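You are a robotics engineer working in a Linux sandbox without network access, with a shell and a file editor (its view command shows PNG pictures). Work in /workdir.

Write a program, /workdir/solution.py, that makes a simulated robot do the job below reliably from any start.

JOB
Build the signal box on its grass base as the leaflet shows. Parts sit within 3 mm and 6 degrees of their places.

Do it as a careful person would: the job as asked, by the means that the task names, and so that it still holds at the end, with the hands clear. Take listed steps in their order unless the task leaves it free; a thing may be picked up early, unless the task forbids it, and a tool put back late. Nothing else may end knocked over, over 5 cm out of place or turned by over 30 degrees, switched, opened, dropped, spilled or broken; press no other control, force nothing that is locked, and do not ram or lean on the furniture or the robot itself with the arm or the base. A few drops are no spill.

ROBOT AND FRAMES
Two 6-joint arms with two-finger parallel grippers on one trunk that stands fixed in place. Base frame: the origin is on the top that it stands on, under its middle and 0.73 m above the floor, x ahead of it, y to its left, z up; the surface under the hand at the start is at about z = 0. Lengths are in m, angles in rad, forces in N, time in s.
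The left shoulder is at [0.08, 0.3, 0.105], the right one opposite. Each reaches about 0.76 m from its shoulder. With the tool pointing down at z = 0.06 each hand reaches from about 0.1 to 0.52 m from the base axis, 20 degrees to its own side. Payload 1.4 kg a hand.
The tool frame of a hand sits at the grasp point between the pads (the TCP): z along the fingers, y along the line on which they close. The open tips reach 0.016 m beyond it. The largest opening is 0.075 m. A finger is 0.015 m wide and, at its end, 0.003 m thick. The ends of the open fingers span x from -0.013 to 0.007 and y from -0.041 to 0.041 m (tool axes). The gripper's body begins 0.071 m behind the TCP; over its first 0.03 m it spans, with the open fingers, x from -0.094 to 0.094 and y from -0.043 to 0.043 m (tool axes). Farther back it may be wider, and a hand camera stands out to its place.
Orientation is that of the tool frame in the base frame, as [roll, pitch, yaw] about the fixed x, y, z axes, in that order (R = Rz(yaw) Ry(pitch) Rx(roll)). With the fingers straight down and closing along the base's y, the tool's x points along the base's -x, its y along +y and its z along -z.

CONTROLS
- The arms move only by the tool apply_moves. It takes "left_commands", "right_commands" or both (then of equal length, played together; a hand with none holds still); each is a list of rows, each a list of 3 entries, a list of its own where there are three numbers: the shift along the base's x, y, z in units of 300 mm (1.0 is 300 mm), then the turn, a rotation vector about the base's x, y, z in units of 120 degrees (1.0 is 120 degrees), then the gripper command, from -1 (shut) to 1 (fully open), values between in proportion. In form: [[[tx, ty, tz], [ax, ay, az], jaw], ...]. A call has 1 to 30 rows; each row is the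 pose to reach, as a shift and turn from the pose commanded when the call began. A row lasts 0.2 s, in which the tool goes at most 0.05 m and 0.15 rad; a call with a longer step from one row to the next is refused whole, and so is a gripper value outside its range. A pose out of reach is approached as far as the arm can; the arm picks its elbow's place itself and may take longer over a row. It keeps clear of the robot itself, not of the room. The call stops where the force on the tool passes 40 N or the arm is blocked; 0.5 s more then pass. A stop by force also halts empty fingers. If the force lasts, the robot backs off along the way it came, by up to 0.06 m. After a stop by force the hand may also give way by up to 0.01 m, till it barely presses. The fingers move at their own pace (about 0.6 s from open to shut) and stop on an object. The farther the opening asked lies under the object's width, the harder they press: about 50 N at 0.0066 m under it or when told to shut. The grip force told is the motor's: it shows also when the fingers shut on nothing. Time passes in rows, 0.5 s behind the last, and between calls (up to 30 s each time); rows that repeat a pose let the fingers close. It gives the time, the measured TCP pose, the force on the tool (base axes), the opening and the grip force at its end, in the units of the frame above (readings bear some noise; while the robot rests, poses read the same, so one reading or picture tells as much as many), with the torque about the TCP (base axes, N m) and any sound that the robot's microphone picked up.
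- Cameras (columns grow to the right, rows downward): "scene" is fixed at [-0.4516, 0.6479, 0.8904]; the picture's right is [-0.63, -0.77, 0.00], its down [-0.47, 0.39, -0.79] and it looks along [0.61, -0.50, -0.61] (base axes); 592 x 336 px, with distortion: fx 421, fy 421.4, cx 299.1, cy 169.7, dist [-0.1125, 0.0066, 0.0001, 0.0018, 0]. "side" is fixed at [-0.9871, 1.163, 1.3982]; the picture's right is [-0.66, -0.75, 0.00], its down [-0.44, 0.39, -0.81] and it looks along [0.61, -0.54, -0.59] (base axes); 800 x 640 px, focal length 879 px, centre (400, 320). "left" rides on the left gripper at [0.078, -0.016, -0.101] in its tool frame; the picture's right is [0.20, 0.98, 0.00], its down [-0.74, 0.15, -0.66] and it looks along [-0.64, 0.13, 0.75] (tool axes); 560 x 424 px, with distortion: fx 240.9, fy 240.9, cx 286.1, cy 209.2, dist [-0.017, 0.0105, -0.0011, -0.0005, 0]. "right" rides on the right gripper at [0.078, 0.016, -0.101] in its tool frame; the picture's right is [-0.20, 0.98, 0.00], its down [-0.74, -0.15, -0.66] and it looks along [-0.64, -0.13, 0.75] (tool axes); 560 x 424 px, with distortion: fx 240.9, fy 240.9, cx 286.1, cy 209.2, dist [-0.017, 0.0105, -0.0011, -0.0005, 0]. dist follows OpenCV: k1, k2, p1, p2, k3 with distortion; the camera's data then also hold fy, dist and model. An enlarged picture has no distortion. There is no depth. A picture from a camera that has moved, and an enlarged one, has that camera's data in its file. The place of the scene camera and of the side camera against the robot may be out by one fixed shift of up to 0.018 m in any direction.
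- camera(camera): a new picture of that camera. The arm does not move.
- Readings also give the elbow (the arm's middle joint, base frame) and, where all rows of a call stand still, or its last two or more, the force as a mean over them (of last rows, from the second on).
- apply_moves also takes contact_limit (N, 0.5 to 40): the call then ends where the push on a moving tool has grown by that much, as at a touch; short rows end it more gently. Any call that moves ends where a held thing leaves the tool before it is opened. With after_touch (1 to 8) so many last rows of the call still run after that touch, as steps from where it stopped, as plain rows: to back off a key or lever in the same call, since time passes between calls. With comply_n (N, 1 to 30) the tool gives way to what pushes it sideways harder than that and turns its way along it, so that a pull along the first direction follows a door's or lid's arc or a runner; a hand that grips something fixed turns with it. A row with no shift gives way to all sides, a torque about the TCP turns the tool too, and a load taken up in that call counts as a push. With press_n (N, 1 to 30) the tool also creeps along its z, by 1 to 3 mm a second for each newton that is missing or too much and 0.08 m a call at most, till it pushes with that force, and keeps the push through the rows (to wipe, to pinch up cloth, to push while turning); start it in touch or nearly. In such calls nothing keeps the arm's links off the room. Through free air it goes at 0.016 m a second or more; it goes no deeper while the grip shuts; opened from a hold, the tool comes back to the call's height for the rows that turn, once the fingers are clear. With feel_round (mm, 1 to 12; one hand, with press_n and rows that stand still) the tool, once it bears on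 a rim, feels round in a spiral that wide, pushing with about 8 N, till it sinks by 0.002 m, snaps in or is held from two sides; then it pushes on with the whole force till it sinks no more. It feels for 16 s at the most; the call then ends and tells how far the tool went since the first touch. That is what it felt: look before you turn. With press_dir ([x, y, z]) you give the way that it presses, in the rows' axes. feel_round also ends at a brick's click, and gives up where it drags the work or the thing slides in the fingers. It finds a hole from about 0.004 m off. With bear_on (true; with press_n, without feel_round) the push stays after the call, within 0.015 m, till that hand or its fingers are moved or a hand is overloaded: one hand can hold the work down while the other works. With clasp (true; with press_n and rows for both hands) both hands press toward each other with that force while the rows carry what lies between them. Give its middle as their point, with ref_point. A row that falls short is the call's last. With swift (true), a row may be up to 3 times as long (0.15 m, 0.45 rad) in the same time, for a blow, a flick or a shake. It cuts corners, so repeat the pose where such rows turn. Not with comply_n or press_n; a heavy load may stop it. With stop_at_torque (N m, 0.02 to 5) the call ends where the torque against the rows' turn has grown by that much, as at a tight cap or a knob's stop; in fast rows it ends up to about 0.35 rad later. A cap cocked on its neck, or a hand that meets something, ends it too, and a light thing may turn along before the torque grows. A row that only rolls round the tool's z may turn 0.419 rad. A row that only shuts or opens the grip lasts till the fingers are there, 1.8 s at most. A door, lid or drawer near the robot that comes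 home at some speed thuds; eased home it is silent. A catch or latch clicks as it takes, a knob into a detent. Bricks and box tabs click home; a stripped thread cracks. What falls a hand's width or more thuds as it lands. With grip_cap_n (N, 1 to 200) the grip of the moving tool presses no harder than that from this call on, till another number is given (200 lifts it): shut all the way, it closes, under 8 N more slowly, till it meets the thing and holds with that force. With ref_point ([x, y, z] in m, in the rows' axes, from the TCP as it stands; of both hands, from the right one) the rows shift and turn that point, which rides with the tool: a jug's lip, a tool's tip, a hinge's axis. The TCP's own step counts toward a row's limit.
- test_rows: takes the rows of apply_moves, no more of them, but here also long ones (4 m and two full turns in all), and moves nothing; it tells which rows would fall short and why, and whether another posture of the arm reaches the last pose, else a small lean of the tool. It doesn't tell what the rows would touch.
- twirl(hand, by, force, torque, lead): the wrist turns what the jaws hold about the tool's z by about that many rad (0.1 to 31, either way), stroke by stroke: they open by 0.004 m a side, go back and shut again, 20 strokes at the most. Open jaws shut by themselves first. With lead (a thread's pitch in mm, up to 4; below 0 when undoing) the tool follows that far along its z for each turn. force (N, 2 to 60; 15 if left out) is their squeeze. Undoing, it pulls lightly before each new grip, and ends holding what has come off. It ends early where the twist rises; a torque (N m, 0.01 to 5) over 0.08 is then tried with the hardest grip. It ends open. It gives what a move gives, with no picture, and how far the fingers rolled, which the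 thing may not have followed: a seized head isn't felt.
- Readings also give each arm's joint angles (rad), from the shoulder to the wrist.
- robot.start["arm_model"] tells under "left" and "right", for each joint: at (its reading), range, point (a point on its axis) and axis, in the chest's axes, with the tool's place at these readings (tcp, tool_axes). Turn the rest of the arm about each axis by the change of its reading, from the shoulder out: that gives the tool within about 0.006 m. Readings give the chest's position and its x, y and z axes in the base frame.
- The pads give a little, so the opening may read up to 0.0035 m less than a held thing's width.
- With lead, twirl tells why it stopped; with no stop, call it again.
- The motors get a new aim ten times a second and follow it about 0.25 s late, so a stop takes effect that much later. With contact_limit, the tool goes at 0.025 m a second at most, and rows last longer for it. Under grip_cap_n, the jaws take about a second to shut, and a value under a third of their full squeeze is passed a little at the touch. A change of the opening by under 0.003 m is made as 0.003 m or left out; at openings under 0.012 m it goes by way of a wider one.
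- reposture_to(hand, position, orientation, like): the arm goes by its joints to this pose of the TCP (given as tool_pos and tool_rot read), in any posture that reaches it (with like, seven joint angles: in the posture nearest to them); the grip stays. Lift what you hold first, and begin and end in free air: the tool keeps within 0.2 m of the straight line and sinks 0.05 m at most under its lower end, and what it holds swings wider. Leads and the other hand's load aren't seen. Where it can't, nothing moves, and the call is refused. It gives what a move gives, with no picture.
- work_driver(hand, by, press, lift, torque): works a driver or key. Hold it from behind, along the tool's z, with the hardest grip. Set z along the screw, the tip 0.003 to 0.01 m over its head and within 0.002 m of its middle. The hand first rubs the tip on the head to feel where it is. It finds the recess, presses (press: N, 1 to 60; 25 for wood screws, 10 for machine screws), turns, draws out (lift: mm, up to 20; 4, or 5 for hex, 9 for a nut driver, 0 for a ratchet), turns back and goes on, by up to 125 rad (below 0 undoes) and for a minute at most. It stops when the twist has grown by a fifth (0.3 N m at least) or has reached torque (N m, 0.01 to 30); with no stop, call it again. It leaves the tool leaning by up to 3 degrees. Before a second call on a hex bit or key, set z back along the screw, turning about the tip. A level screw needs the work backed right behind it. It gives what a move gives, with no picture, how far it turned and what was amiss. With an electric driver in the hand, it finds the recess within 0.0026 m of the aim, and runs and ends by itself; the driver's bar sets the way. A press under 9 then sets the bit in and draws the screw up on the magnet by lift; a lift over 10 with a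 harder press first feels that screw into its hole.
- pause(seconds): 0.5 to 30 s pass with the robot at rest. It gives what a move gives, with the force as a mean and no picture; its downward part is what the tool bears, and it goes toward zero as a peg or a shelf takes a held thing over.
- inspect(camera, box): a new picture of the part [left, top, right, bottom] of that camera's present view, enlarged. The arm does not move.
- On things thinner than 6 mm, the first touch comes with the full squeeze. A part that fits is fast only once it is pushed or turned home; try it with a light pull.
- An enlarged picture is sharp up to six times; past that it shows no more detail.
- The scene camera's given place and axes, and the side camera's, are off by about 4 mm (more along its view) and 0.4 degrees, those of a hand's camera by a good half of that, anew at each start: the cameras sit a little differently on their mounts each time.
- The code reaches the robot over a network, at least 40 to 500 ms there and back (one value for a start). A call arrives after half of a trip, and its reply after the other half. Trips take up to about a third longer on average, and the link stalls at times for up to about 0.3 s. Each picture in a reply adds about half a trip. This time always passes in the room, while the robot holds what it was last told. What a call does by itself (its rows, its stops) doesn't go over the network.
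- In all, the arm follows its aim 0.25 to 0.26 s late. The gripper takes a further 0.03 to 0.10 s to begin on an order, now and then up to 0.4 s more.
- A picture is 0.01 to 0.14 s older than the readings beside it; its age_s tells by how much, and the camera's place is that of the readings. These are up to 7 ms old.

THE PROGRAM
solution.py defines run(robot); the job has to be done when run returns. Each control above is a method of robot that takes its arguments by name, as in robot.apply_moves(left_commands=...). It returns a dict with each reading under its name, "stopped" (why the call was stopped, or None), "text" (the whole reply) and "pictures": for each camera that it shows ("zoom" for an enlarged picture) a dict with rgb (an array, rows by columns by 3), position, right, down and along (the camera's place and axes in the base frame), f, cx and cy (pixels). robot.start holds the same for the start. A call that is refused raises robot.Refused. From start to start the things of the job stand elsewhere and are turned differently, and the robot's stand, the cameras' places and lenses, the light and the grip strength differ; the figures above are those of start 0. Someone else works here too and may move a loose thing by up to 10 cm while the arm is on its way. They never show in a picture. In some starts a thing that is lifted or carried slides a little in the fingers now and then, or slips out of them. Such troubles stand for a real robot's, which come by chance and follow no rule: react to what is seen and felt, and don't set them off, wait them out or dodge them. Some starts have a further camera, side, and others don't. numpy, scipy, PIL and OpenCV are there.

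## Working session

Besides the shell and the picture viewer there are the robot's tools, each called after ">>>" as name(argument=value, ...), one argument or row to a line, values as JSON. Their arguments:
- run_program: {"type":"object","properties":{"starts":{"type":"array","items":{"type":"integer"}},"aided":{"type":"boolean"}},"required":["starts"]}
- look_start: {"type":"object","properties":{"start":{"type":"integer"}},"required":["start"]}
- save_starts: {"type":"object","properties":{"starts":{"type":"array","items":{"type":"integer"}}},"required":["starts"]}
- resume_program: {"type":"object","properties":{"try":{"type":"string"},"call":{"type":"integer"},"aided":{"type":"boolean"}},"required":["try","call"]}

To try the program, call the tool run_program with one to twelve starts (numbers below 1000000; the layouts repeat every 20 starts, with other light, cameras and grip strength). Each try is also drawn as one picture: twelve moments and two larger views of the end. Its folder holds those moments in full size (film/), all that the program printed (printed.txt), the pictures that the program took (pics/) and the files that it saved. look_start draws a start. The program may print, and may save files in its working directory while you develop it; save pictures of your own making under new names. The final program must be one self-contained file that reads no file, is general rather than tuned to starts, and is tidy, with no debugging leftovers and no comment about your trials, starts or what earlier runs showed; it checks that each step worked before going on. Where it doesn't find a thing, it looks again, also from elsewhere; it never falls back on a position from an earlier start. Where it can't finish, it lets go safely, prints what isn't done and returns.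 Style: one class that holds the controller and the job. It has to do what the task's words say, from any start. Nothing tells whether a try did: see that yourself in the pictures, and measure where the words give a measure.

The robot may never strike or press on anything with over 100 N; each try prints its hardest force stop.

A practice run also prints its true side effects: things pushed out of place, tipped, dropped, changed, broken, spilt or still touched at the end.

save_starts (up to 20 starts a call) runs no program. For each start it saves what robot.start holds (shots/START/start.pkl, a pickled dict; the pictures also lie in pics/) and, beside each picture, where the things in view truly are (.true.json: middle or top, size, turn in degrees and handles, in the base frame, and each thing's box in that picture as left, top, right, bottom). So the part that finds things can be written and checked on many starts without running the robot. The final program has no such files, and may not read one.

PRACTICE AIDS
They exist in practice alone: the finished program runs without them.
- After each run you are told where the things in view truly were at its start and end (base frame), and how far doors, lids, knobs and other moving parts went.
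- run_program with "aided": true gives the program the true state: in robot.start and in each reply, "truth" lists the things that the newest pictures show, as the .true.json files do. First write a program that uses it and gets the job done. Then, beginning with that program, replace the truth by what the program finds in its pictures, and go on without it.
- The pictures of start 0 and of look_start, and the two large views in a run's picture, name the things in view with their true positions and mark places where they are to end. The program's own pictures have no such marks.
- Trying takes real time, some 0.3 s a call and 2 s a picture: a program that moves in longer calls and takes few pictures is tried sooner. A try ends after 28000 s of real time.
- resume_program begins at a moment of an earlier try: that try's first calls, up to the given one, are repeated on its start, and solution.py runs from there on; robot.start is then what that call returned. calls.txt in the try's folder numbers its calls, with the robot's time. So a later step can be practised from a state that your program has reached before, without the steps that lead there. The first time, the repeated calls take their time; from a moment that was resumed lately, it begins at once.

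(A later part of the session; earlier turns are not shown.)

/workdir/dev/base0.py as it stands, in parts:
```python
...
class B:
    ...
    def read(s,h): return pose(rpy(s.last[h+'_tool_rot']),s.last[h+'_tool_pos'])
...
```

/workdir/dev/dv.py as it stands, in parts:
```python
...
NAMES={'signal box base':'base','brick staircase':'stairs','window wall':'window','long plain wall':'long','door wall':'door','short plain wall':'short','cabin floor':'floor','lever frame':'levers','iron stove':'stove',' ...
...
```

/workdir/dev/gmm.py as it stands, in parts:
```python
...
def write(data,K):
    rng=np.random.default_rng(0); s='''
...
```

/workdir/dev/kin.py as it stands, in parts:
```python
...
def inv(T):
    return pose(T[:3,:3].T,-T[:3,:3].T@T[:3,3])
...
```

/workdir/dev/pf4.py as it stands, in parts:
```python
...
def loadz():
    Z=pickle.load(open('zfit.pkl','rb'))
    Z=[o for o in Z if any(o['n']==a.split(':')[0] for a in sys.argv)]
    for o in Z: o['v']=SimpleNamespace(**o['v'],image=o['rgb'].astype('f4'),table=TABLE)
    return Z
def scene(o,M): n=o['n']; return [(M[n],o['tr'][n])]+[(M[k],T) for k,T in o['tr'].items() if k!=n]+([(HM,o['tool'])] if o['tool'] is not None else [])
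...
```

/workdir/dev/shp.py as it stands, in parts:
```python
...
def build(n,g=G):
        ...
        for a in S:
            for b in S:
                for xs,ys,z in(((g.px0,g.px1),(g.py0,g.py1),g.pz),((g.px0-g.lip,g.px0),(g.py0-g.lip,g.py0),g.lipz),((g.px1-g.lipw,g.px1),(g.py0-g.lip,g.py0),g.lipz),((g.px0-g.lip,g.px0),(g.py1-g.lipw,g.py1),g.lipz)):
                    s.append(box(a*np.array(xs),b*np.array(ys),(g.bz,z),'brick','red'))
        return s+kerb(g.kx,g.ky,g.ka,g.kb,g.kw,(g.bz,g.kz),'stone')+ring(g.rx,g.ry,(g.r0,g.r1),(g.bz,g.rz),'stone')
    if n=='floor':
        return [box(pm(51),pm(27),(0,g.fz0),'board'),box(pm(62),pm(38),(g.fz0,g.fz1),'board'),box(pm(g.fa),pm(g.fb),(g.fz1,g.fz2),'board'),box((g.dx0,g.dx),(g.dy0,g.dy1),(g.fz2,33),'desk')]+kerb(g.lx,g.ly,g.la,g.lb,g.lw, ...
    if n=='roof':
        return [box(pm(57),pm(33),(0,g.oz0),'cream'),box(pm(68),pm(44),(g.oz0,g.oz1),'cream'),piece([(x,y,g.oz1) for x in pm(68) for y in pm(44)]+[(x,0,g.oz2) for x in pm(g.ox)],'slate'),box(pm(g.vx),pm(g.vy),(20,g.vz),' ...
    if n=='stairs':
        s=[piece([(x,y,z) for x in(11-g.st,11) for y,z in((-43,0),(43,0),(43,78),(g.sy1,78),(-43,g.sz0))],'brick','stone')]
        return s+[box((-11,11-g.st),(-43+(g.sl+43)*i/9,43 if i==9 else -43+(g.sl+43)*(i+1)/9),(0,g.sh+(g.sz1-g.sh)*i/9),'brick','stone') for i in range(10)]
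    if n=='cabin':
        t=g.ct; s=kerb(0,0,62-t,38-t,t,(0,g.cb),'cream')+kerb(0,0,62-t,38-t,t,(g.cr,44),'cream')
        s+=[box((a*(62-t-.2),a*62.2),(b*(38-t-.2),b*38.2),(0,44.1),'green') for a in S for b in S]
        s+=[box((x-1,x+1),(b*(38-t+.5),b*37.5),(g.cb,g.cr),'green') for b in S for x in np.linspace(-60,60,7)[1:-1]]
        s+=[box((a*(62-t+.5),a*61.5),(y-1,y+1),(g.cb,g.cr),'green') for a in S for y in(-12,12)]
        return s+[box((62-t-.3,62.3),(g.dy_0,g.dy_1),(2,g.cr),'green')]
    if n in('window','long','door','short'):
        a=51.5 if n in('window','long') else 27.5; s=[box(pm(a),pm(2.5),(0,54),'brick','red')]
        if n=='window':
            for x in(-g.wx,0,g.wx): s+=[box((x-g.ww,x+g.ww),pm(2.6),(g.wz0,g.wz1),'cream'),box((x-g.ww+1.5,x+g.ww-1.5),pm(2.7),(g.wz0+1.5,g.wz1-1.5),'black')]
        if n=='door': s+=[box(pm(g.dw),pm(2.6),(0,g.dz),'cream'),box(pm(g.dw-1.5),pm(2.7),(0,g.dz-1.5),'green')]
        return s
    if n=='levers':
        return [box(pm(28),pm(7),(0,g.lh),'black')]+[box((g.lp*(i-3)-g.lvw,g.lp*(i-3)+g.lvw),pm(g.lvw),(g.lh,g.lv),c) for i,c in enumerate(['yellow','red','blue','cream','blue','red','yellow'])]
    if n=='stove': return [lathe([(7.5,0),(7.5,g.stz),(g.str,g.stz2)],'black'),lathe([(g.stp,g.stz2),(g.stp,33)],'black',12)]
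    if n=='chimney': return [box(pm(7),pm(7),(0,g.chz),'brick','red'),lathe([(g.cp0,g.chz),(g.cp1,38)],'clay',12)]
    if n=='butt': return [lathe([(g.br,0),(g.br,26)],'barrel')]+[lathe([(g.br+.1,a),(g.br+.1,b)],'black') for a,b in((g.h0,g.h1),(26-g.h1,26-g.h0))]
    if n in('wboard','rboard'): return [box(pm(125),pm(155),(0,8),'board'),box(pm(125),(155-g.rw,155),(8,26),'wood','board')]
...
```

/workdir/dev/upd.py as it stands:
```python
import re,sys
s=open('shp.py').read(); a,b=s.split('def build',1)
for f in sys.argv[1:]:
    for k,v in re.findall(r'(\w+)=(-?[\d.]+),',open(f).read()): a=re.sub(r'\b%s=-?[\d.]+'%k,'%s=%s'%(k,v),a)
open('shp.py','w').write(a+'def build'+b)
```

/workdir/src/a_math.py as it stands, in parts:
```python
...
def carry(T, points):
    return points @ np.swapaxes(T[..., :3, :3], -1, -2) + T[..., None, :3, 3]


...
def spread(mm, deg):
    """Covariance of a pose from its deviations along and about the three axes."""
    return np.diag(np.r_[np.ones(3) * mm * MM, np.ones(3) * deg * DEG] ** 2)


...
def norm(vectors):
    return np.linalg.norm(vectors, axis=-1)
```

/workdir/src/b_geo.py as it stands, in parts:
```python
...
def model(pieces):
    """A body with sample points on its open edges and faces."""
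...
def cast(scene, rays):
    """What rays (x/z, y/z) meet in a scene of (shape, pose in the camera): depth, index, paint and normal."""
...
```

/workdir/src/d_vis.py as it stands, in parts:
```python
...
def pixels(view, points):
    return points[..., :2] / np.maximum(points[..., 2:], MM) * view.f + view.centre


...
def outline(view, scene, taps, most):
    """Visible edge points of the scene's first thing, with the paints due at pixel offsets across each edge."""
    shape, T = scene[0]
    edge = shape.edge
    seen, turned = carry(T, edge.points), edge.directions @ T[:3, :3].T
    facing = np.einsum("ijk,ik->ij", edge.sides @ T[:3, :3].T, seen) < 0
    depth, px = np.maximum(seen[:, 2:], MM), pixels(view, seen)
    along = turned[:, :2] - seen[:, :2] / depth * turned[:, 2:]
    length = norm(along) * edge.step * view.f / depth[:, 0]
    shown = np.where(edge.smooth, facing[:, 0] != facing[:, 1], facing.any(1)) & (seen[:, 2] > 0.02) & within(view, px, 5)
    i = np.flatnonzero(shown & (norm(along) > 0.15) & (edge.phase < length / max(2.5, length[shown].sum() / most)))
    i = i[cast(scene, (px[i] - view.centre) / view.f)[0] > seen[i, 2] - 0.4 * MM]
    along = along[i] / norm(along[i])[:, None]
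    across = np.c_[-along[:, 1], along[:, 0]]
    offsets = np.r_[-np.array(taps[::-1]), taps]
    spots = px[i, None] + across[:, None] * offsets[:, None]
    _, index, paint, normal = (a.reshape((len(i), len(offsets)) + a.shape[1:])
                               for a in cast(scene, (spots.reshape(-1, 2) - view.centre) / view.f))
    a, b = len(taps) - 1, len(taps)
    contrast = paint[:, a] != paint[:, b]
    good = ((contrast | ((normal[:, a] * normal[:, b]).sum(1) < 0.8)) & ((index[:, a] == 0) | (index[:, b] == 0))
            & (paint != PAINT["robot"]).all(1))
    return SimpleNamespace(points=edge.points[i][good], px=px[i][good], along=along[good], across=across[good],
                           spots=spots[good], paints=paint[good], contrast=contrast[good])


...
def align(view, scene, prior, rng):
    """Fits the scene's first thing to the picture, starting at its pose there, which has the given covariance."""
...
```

View /workdir/pics/a.png

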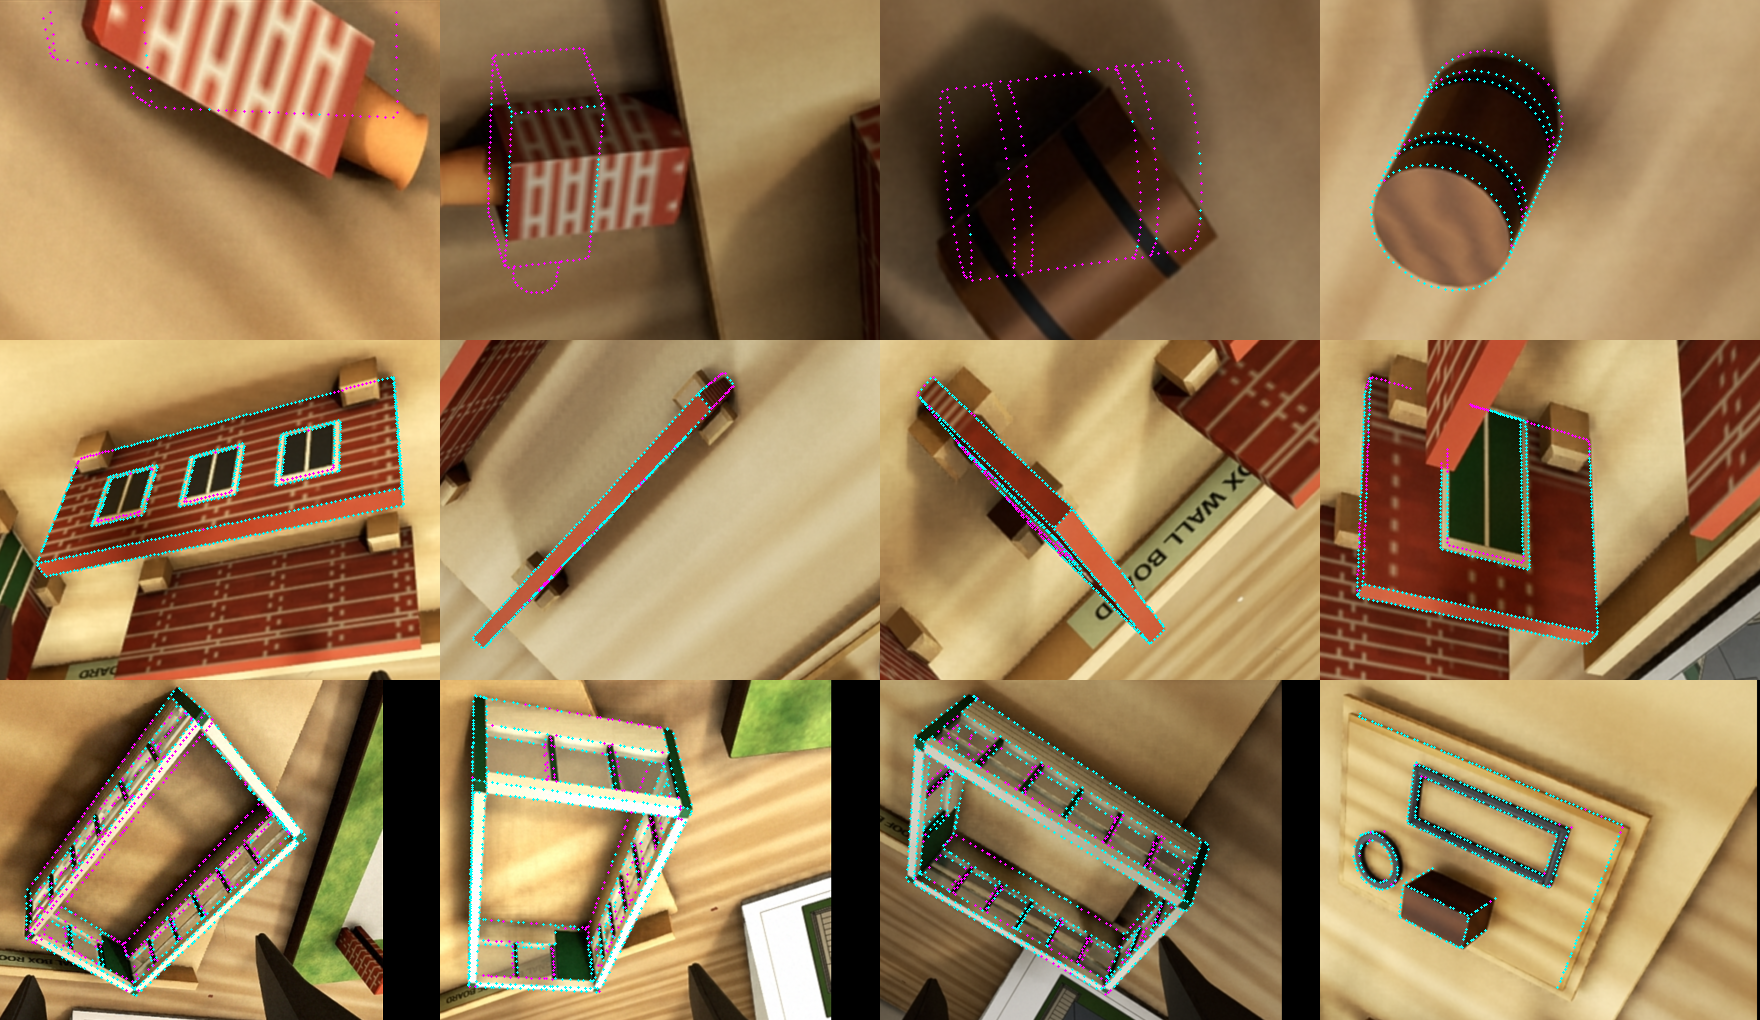

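```bash
cd /workdir/dev; python - <<'E'
s=open('../src/d_vis.py').read()
s=s.replace('''    _, index, paint, normal = (a.reshape((len(i), len(offsets)) + a.shape[1:])
                               for a in cast(''','''    depth, index, paint, normal = (a.reshape((len(i), len(offsets)) + a.shape[1:])
                                   for a in cast(''')
s=s.replace('''    good = ((contrast | ((normal[:, a] * normal[:, b]).sum(1) < 0.8)) & ((index[:, a] == 0) | (index[:, b] == 0))
            & (paint != PAINT["robot"]).all(1))''','''    broken = ((normal[:, a] * normal[:, b]).sum(1) < 0.8) | (np.abs(np.minimum(depth[:, a], 9) - np.minimum(depth[:, b], 9)) > 3 * MM)
    good = (contrast | broken) & ((index[:, a] == 0) | (index[:, b] == 0)) & (paint != PAINT["robot"]).all(1)''')
open('../src/d_vis.py','w').write(s)
E
cat >> dv.py <<'E'
def rectify(v,T,o,ax,ay,w,h,sc,grid=5):
    a=(np.arange(int(w*sc))+.5)/sc-w/2; b=h/2-(np.arange(int(h*sc))+.5)/sc; o=np.array(o,float)
    im=cv2.remap(v.image,pixels(v,carry(T,(o+a[None,:,None]*np.eye(3)[ax]+b[:,None,None]*np.eye(3)[ay])/1000)).astype('f4'),None,cv2.INTER_CUBIC).clip(0,255).astype('u1')
    for t in range(-200,200,grid):
        u=int((t-o[ax]+w/2)*sc); uu=int((h/2-t+o[ay])*sc)
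        if t%(2*grid)==0: cv2.putText(im,str(t),(u-8,12),0,.35,(0,0,255)); cv2.putText(im,str(t),(2,uu+3),0,.35,(0,0,255))
        for t2 in range(-200,200,grid):
            y=int((h/2-t2+o[ay])*sc)
            if 0<=y<im.shape[0] and 0<=u<im.shape[1]: im[y:y+1,u:u+1]=(0,255,255)
    return im
E
cat > t9.py <<'E'
from pf4 import *
Z=loadz(); M={n:model(build(n)) for n in NAMES.values()}; ims=[]
def fit(o): return align(o['v'],scene(o,M),spread(1.5,1),np.random.default_rng(0)).pose
def cam(o): c=inv(o['tr'][o['n']])[:3,3]; return c/norm(c)
F=sorted([o for o in Z if o['n']=='floor' and o['q']>.6],key=lambda o:-cam(o)[2])
for o in F[:2]: ims.append(rectify(o['v'],fit(o),(0,0,7),0,1,140,90,6)); print(cam(o))
C=[o for o in Z if o['n']=='cabin' and o['q']>.55]
o=max(C,key=lambda o:abs(cam(o)[1])); ims.append(rectify(o['v'],fit(o),(0,38*np.sign(cam(o)[1]),22),0,2,140,56,6)); print(cam(o))
o=max(C,key=lambda o:cam(o)[0]); ims.append(rectify(o['v'],fit(o),(62,0,22),1,2,140,56,6)); print(cam(o))
R=sorted([o for o in Z if o['n']=='roof' and o['q']>.6],key=lambda o:-abs(cam(o)[1]))
for o in R[:2]: ims.append(rectify(o['v'],fit(o),(0,11*np.sign(cam(o)[1]),20),0,2,140,60,6)); print(cam(o))
cv2.imwrite('../pics/a.png',np.vstack([np.hstack(ims[i:i+2]) for i in(0,2,4)])[...,::-1])
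E
python t9.py floor cabin roof
```

```text
[-0.11 -0.2   0.97]
[-0.05 -0.25  0.97]
[-0.13  0.75  0.65]
[ 0.31 -0.64  0.7 ]
[-0.15 -0.56  0.81]
[-0.61 -0.47  0.63]
```

View /workdir/pics/a.png

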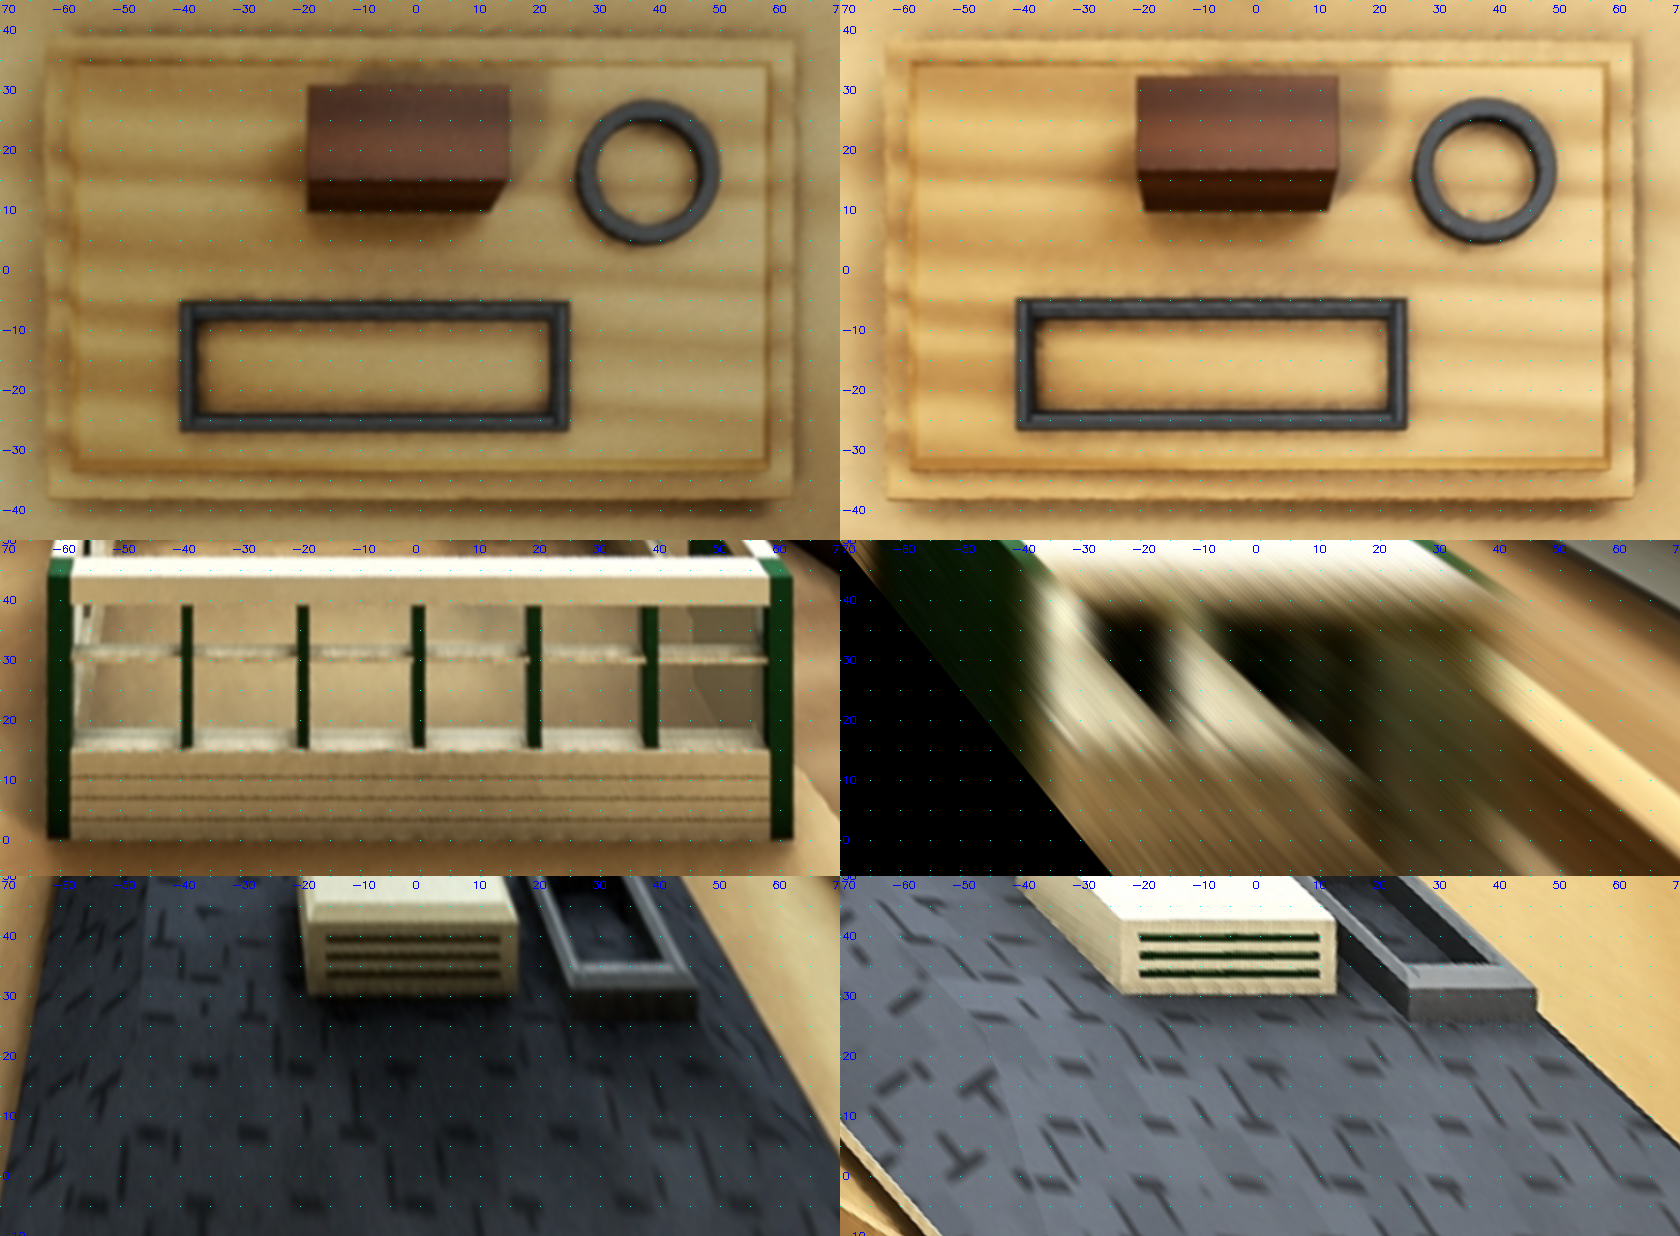

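```bash
cd /workdir/dev; python - <<'E'
import re
s=open('shp.py').read()
s=s.replace("+[(x,0,g.oz2) for x in pm(g.ox)]","+[(x,y,g.oz2) for x in pm(g.ox) for y in pm(g.oy)]")
s=re.sub(r'oz2=[\d.]+,ox=[\d.]+','oz2=26,ox=47,oy=11',s); s=re.sub(r'qa=[\d.]+,qw=[\d.]+','qa=7.8,qw=3',s); s=re.sub(r'fz0=[\d.]+','fz0=3',s)
s=s.replace("box((x-1,x+1),(b*(38-t+.5),b*37.5),(g.cb,g.cr),'green') for b in S for x in np.linspace(-60,60,7)[1:-1]","box((x-g.mw,x+g.mw),(b*g.m0,b*g.m1),(g.cb,g.cr),'green') for b in S for x in np.arange(-2,3)*g.mx")
s=s.replace("box((a*(62-t+.5),a*61.5),(y-1,y+1),(g.cb,g.cr),'green') for a in S for y in(-12,12)","box((a*(g.m0+24),a*(g.m1+24)),(y-g.mw,y+g.mw),(g.cb,g.cr),'green') for a in S for y in pm(g.my)")
s=s.replace("box((62-t-.3,62.3),(g.dy_0,g.dy_1),(2,g.cr),'green')","box((g.dx_0,62.3),(g.dy_0,g.dy_1),(g.dz_0,g.cr),'green')")
s=s.replace(" wx="," mw=1,m0=37,m1=38.2,mx=19.33,my=11.3,dx_0=61,dz_0=2,wt=2.7,dt=2.7,wx=")
s=s.replace("g.wz1-1.5","g.wz1-g.wt").replace("g.dz-1.5","g.dz-g.dt")
open('shp.py','w').write(s)
E
export OMP_NUM_THREADS=1; python pf3.py | head -1; (python pf4.py cabin window door > p1.txt 2>&1 & python pf4.py floor roof > p2.txt 2>&1; wait); cat p1.txt p2.txt; python upd.py p1.txt p2.txt; python pf4.py show cabin:0 cabin:2 cabin:5 cabin:12 roof:0 roof:3 roof:12 floor:12 floor:1 floor:4 levers:0 levers:3; grep -h -A12 "chimney" ../shots/3/pics/000_side.true.json | head -30 | tr -d ' \n'
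```

```text
16.670549631118774 166
cabin 13 q 0.77 ct=3.9, cb=14.9, cr=39.1, dy_0=13.0, dy_1=33.4, mw=1.0, m0=36.2, m1=37.8, mx=19.4, my=11.0, dx_0=62.0, dz_0=2.0,
window 14 q 0.91 wt=3.4, wx=28.0, ww=8.6, wz0=16.3, wz1=41.3,
door 14 q 0.88 dt=3.5, dw=10.6, dz=41.4,
floor 11 q 0.97 fz0=8.7, fz1=8.7, fz2=12.7, fa=55.8, fb=33.4, dx=11.0, dy0=8.1, dy1=22.1, dx0=-18.9, lx=-8.0, ly=-17.0, la=28.3, lb=7.3, lw=3.3, lz=15.7, sx=36.0, sy=14.2, s0=8.6, s1=11.6, sz=16.5,
roof 12 q 0.95 oz0=4.1, oz1=7.3, oz2=26.2, ox=45.9, oy=10.2, vx=18.1, vy=7.1, vz=37.8, qx=36.0, qa=7.4, qw=3.3, qz=30.9,
{"time_s":0.0,"things":[{"name":"signalboxbase","centre":[0.258,-0.019,0.035],"size":[0.204,0.132,0.07],"yaw":1.0,"tilt":0,"foot_top_z":[0.0,0.07],"box":[304,266,461,395]},{"name":"brickstaircase","centre":[0.362,-0.448,0.047],"size":[0.022,0.086,0.078],"yaw":-102.0,"tilt":0,"foot_top_z":[0.008,0.086],"box":[623,446,707,510]},{"name":"windowwall","centre":[0.389,0.287,0.035],"size":[0.103,0.005,0.054],"yaw":-90.0,"tilt":0,"foot_top_z":[0.008,0.062],"box":[312,146,351,200]},{"name":"longplainwall","centre":[0.442,0.287,0.035],"size":[0.103,0.005,0.054],"yaw":-90.0,"tilt":0,"foot_top_z":[0.008,0.062],"box":[335,134,374,184]},{"name":"doorwall","centre":[0.414,0.193,0.035],"size":[0.055,0.005,0.054],"yaw":0.0,"tilt":0,"foot_top_z":[0.008,0.062],"box":[361,175,389,214]},{"name":"shortplainwall","centre":[0.414,0.143,0.035],"size":[0.055,0.005,0.054],"yaw":0.0,"tilt":0,"foot_top_z":[0.008,0.062],"box":[380,190,407,229]},{"name":"cabinfloor","centre":[0.262,0.277,0.025],"size":[0.124,0.076,0.033],"yaw":-87.0,"tilt":0,"foot_top_z":[0.008,0.041],"box":[237,188,316,248]},{"name":"leverframe","centre":[0.312,0.157,0.023],"size":[0.056,0.014,0.03],"yaw":-96.0,"tilt":0,"foot_top_z":[0.008,0.038],"box":[329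,223,354,256]},{"name":"ironstove","centre":[0.155,0.136,0.017],"size":[0.015,0.015,0.033],"yaw":164.0,"tilt":0,"foot_top_z":[0.0,0.033],"box":[264,289,276,307]},{"name":"glazedcabin","centre":[0.41,-0.357,0.03],"size":[0.124,0.076,0.044],"yaw":-99.0,"tilt":0,"foot_top_z":[0.008,0.052],"box":[573,358,685,468]},{"name":"slateroof","centre":[0.278,-0.291,0.028],"size":[0.136,0.088,0.04],"yaw":-126.0,"tilt":0,"foot_top_z":[0.008,0.048],"box":[491,394,566,490]},{"name":"brickchimney","centre":[0.405,-0.206,0.007],"size":[0.014,0.014,0.038],"yaw":-99.0,"tilt":90,"foot_top_z":[0.0,0.014]},{"name":"waterbutt","centre":[0.173,-0.443,0.021],"size":[0.019,0.019,0.026],"yaw":-117.0,"tilt":0,"foot_top_z":[0.008,0.034],"box":[545,567,565,590]},{"name":"signalboxwallboard","centre":[0.334,0.235,0.013],"size":[0.25,0.31,0.026],"yaw":-90.0,"tilt":0,"foot_top_z":[0.0,0.026],"box":[211,136,439,304]},{"name":"signalboxroofboard","centre":[0.312,-0.347,0.013],"size":[0.25,0.31,0.026],"yaw":-102.0,"tilt":0,"foot_top_z":[0.0,0.026],"box":[424,340,726,600]},{"name":"signalboxleaflet","centre":[0.628,-0.048,0.133],"size":[0.42,0.193,0.265],"yaw":-91.0,"tilt":0,"foot_top_z":[0.0,0.265],"box":[439,21,746,332]}]}Traceback (most recent call last):
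  File "/workdir/dev/pf4.py", line 40, in <module>
    Z=loadz(); M={n:model(build(n)) for n in NAMES.values()}
                          ~~~~~^^^
  File "<string>", line 17, in build
  File "b_geo", line 18, in box
    T=pose(r[h+'_tool_pos']); T[:3,:3]=Rotation.from_euler('xyz',r[h+'_tool_rot']).as_matrix(); return T
           ^^^^^^^^^^^^^^^^^^^^^^^^^^^^^^^^^^^^^^^^^^^^^^^^^^^^^^^^^^^^^^^^^^
  File "b_geo", line 6, in piece
    def true_pose(t):
               ^^^^^^
  File "scipy/spatial/_qhull.pyx", line 2492, in scipy.spatial._qhull.ConvexHull.__init__
  File "scipy/spatial/_qhull.pyx", line 356, in scipy.spatial._qhull._Qhull.__init__
scipy.spatial._qhull.QhullError: QH6154 Qhull precision error: Initial simplex is flat (facet 1 is coplanar with the interior point)

While executing:  | qhull i Qt
Options selected for Qhull 2020.2.r 2020/08/31:
  run-id 852436994  incidence  Qtriangulate  _pre-merge  _zero-centrum
  _max-width 0.12  Error-roundoff 8.6e-17  _one-merge 6e-16  _near-inside 3e-15
  Visible-distance 1.7e-16  U-max-coplanar 1.7e-16  Width-outside 3.4e-16
  _wide-facet 1e-15  _maxoutside 6.9e-16

precision problems (corrected unless 'Q0' or an error)
      2 degenerate hyperplanes recomputed with gaussian elimination
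      2 nearly singular or axis-parallel hyperplanes
      2 zero divisors during back substitute
      3 zero divisors during gaussian elimination

The input to qhull appears to be less than 3 dimensional, or a
computation has overflowed.

Qhull could not construct a clearly convex simplex from points:
- p1(v4): -0.062 -0.038 0.0087
- p2(v3): -0.062 0.038 0.0087
- p4(v2): 0.062 -0.038 0.0087
- p0(v1): -0.062 -0.038 0.0087

The center point is coplanar with a facet, or a vertex is coplanar
with a neighboring facet.  The maximum round off error for
computing distances is 8.6e-17.  The center point, facets and distances
to the center point are as follows:

center point   -0.031   -0.019   0.0087

facet p2 p4 p0 distance=    0
facet p1 p4 p0 distance= -0.019
facet p1 p2 p0 distance= -0.031
facet p1 p2 p4 distance=    0

These points either have a maximum or minimum x-coordinate, or
they maximize the determinant for k coordinates.  Trial points
are first selected from points that maximize a coordinate.

The min and max coordinates for each dimension are:
  0:    -0.062     0.062  difference= 0.124
  1:    -0.038     0.038  difference= 0.076
  2:    0.0087    0.0087  difference=    0

If the input should be full dimensional, you have several options that
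may determine an initial simplex:
  - use 'QJ'  to joggle the input and make it full dimensional
  - use 'QbB' to scale the points to the unit cube
  - use 'QR0' to randomly rotate the input for different maximum points
  - use 'Qs'  to search all points for the initial simplex
  - use 'En'  to specify a maximum roundoff error less than 8.6e-17.
  - trace execution with 'T3' to see the determinant for each point.

If the input is lower dimensional:
  - use 'QJ' to joggle the input and make it full dimensional
  - use 'Qbk:0Bk:0' to delete coordinate k from the input.  You should
    pick the coordinate with the least range.  The hull will have the
    correct topology.
  - determine the flat containing the points, rotate the points
    into a coordinate plane, and delete the other coordinates.
  - add one or more points to make the input full dimensional.
```

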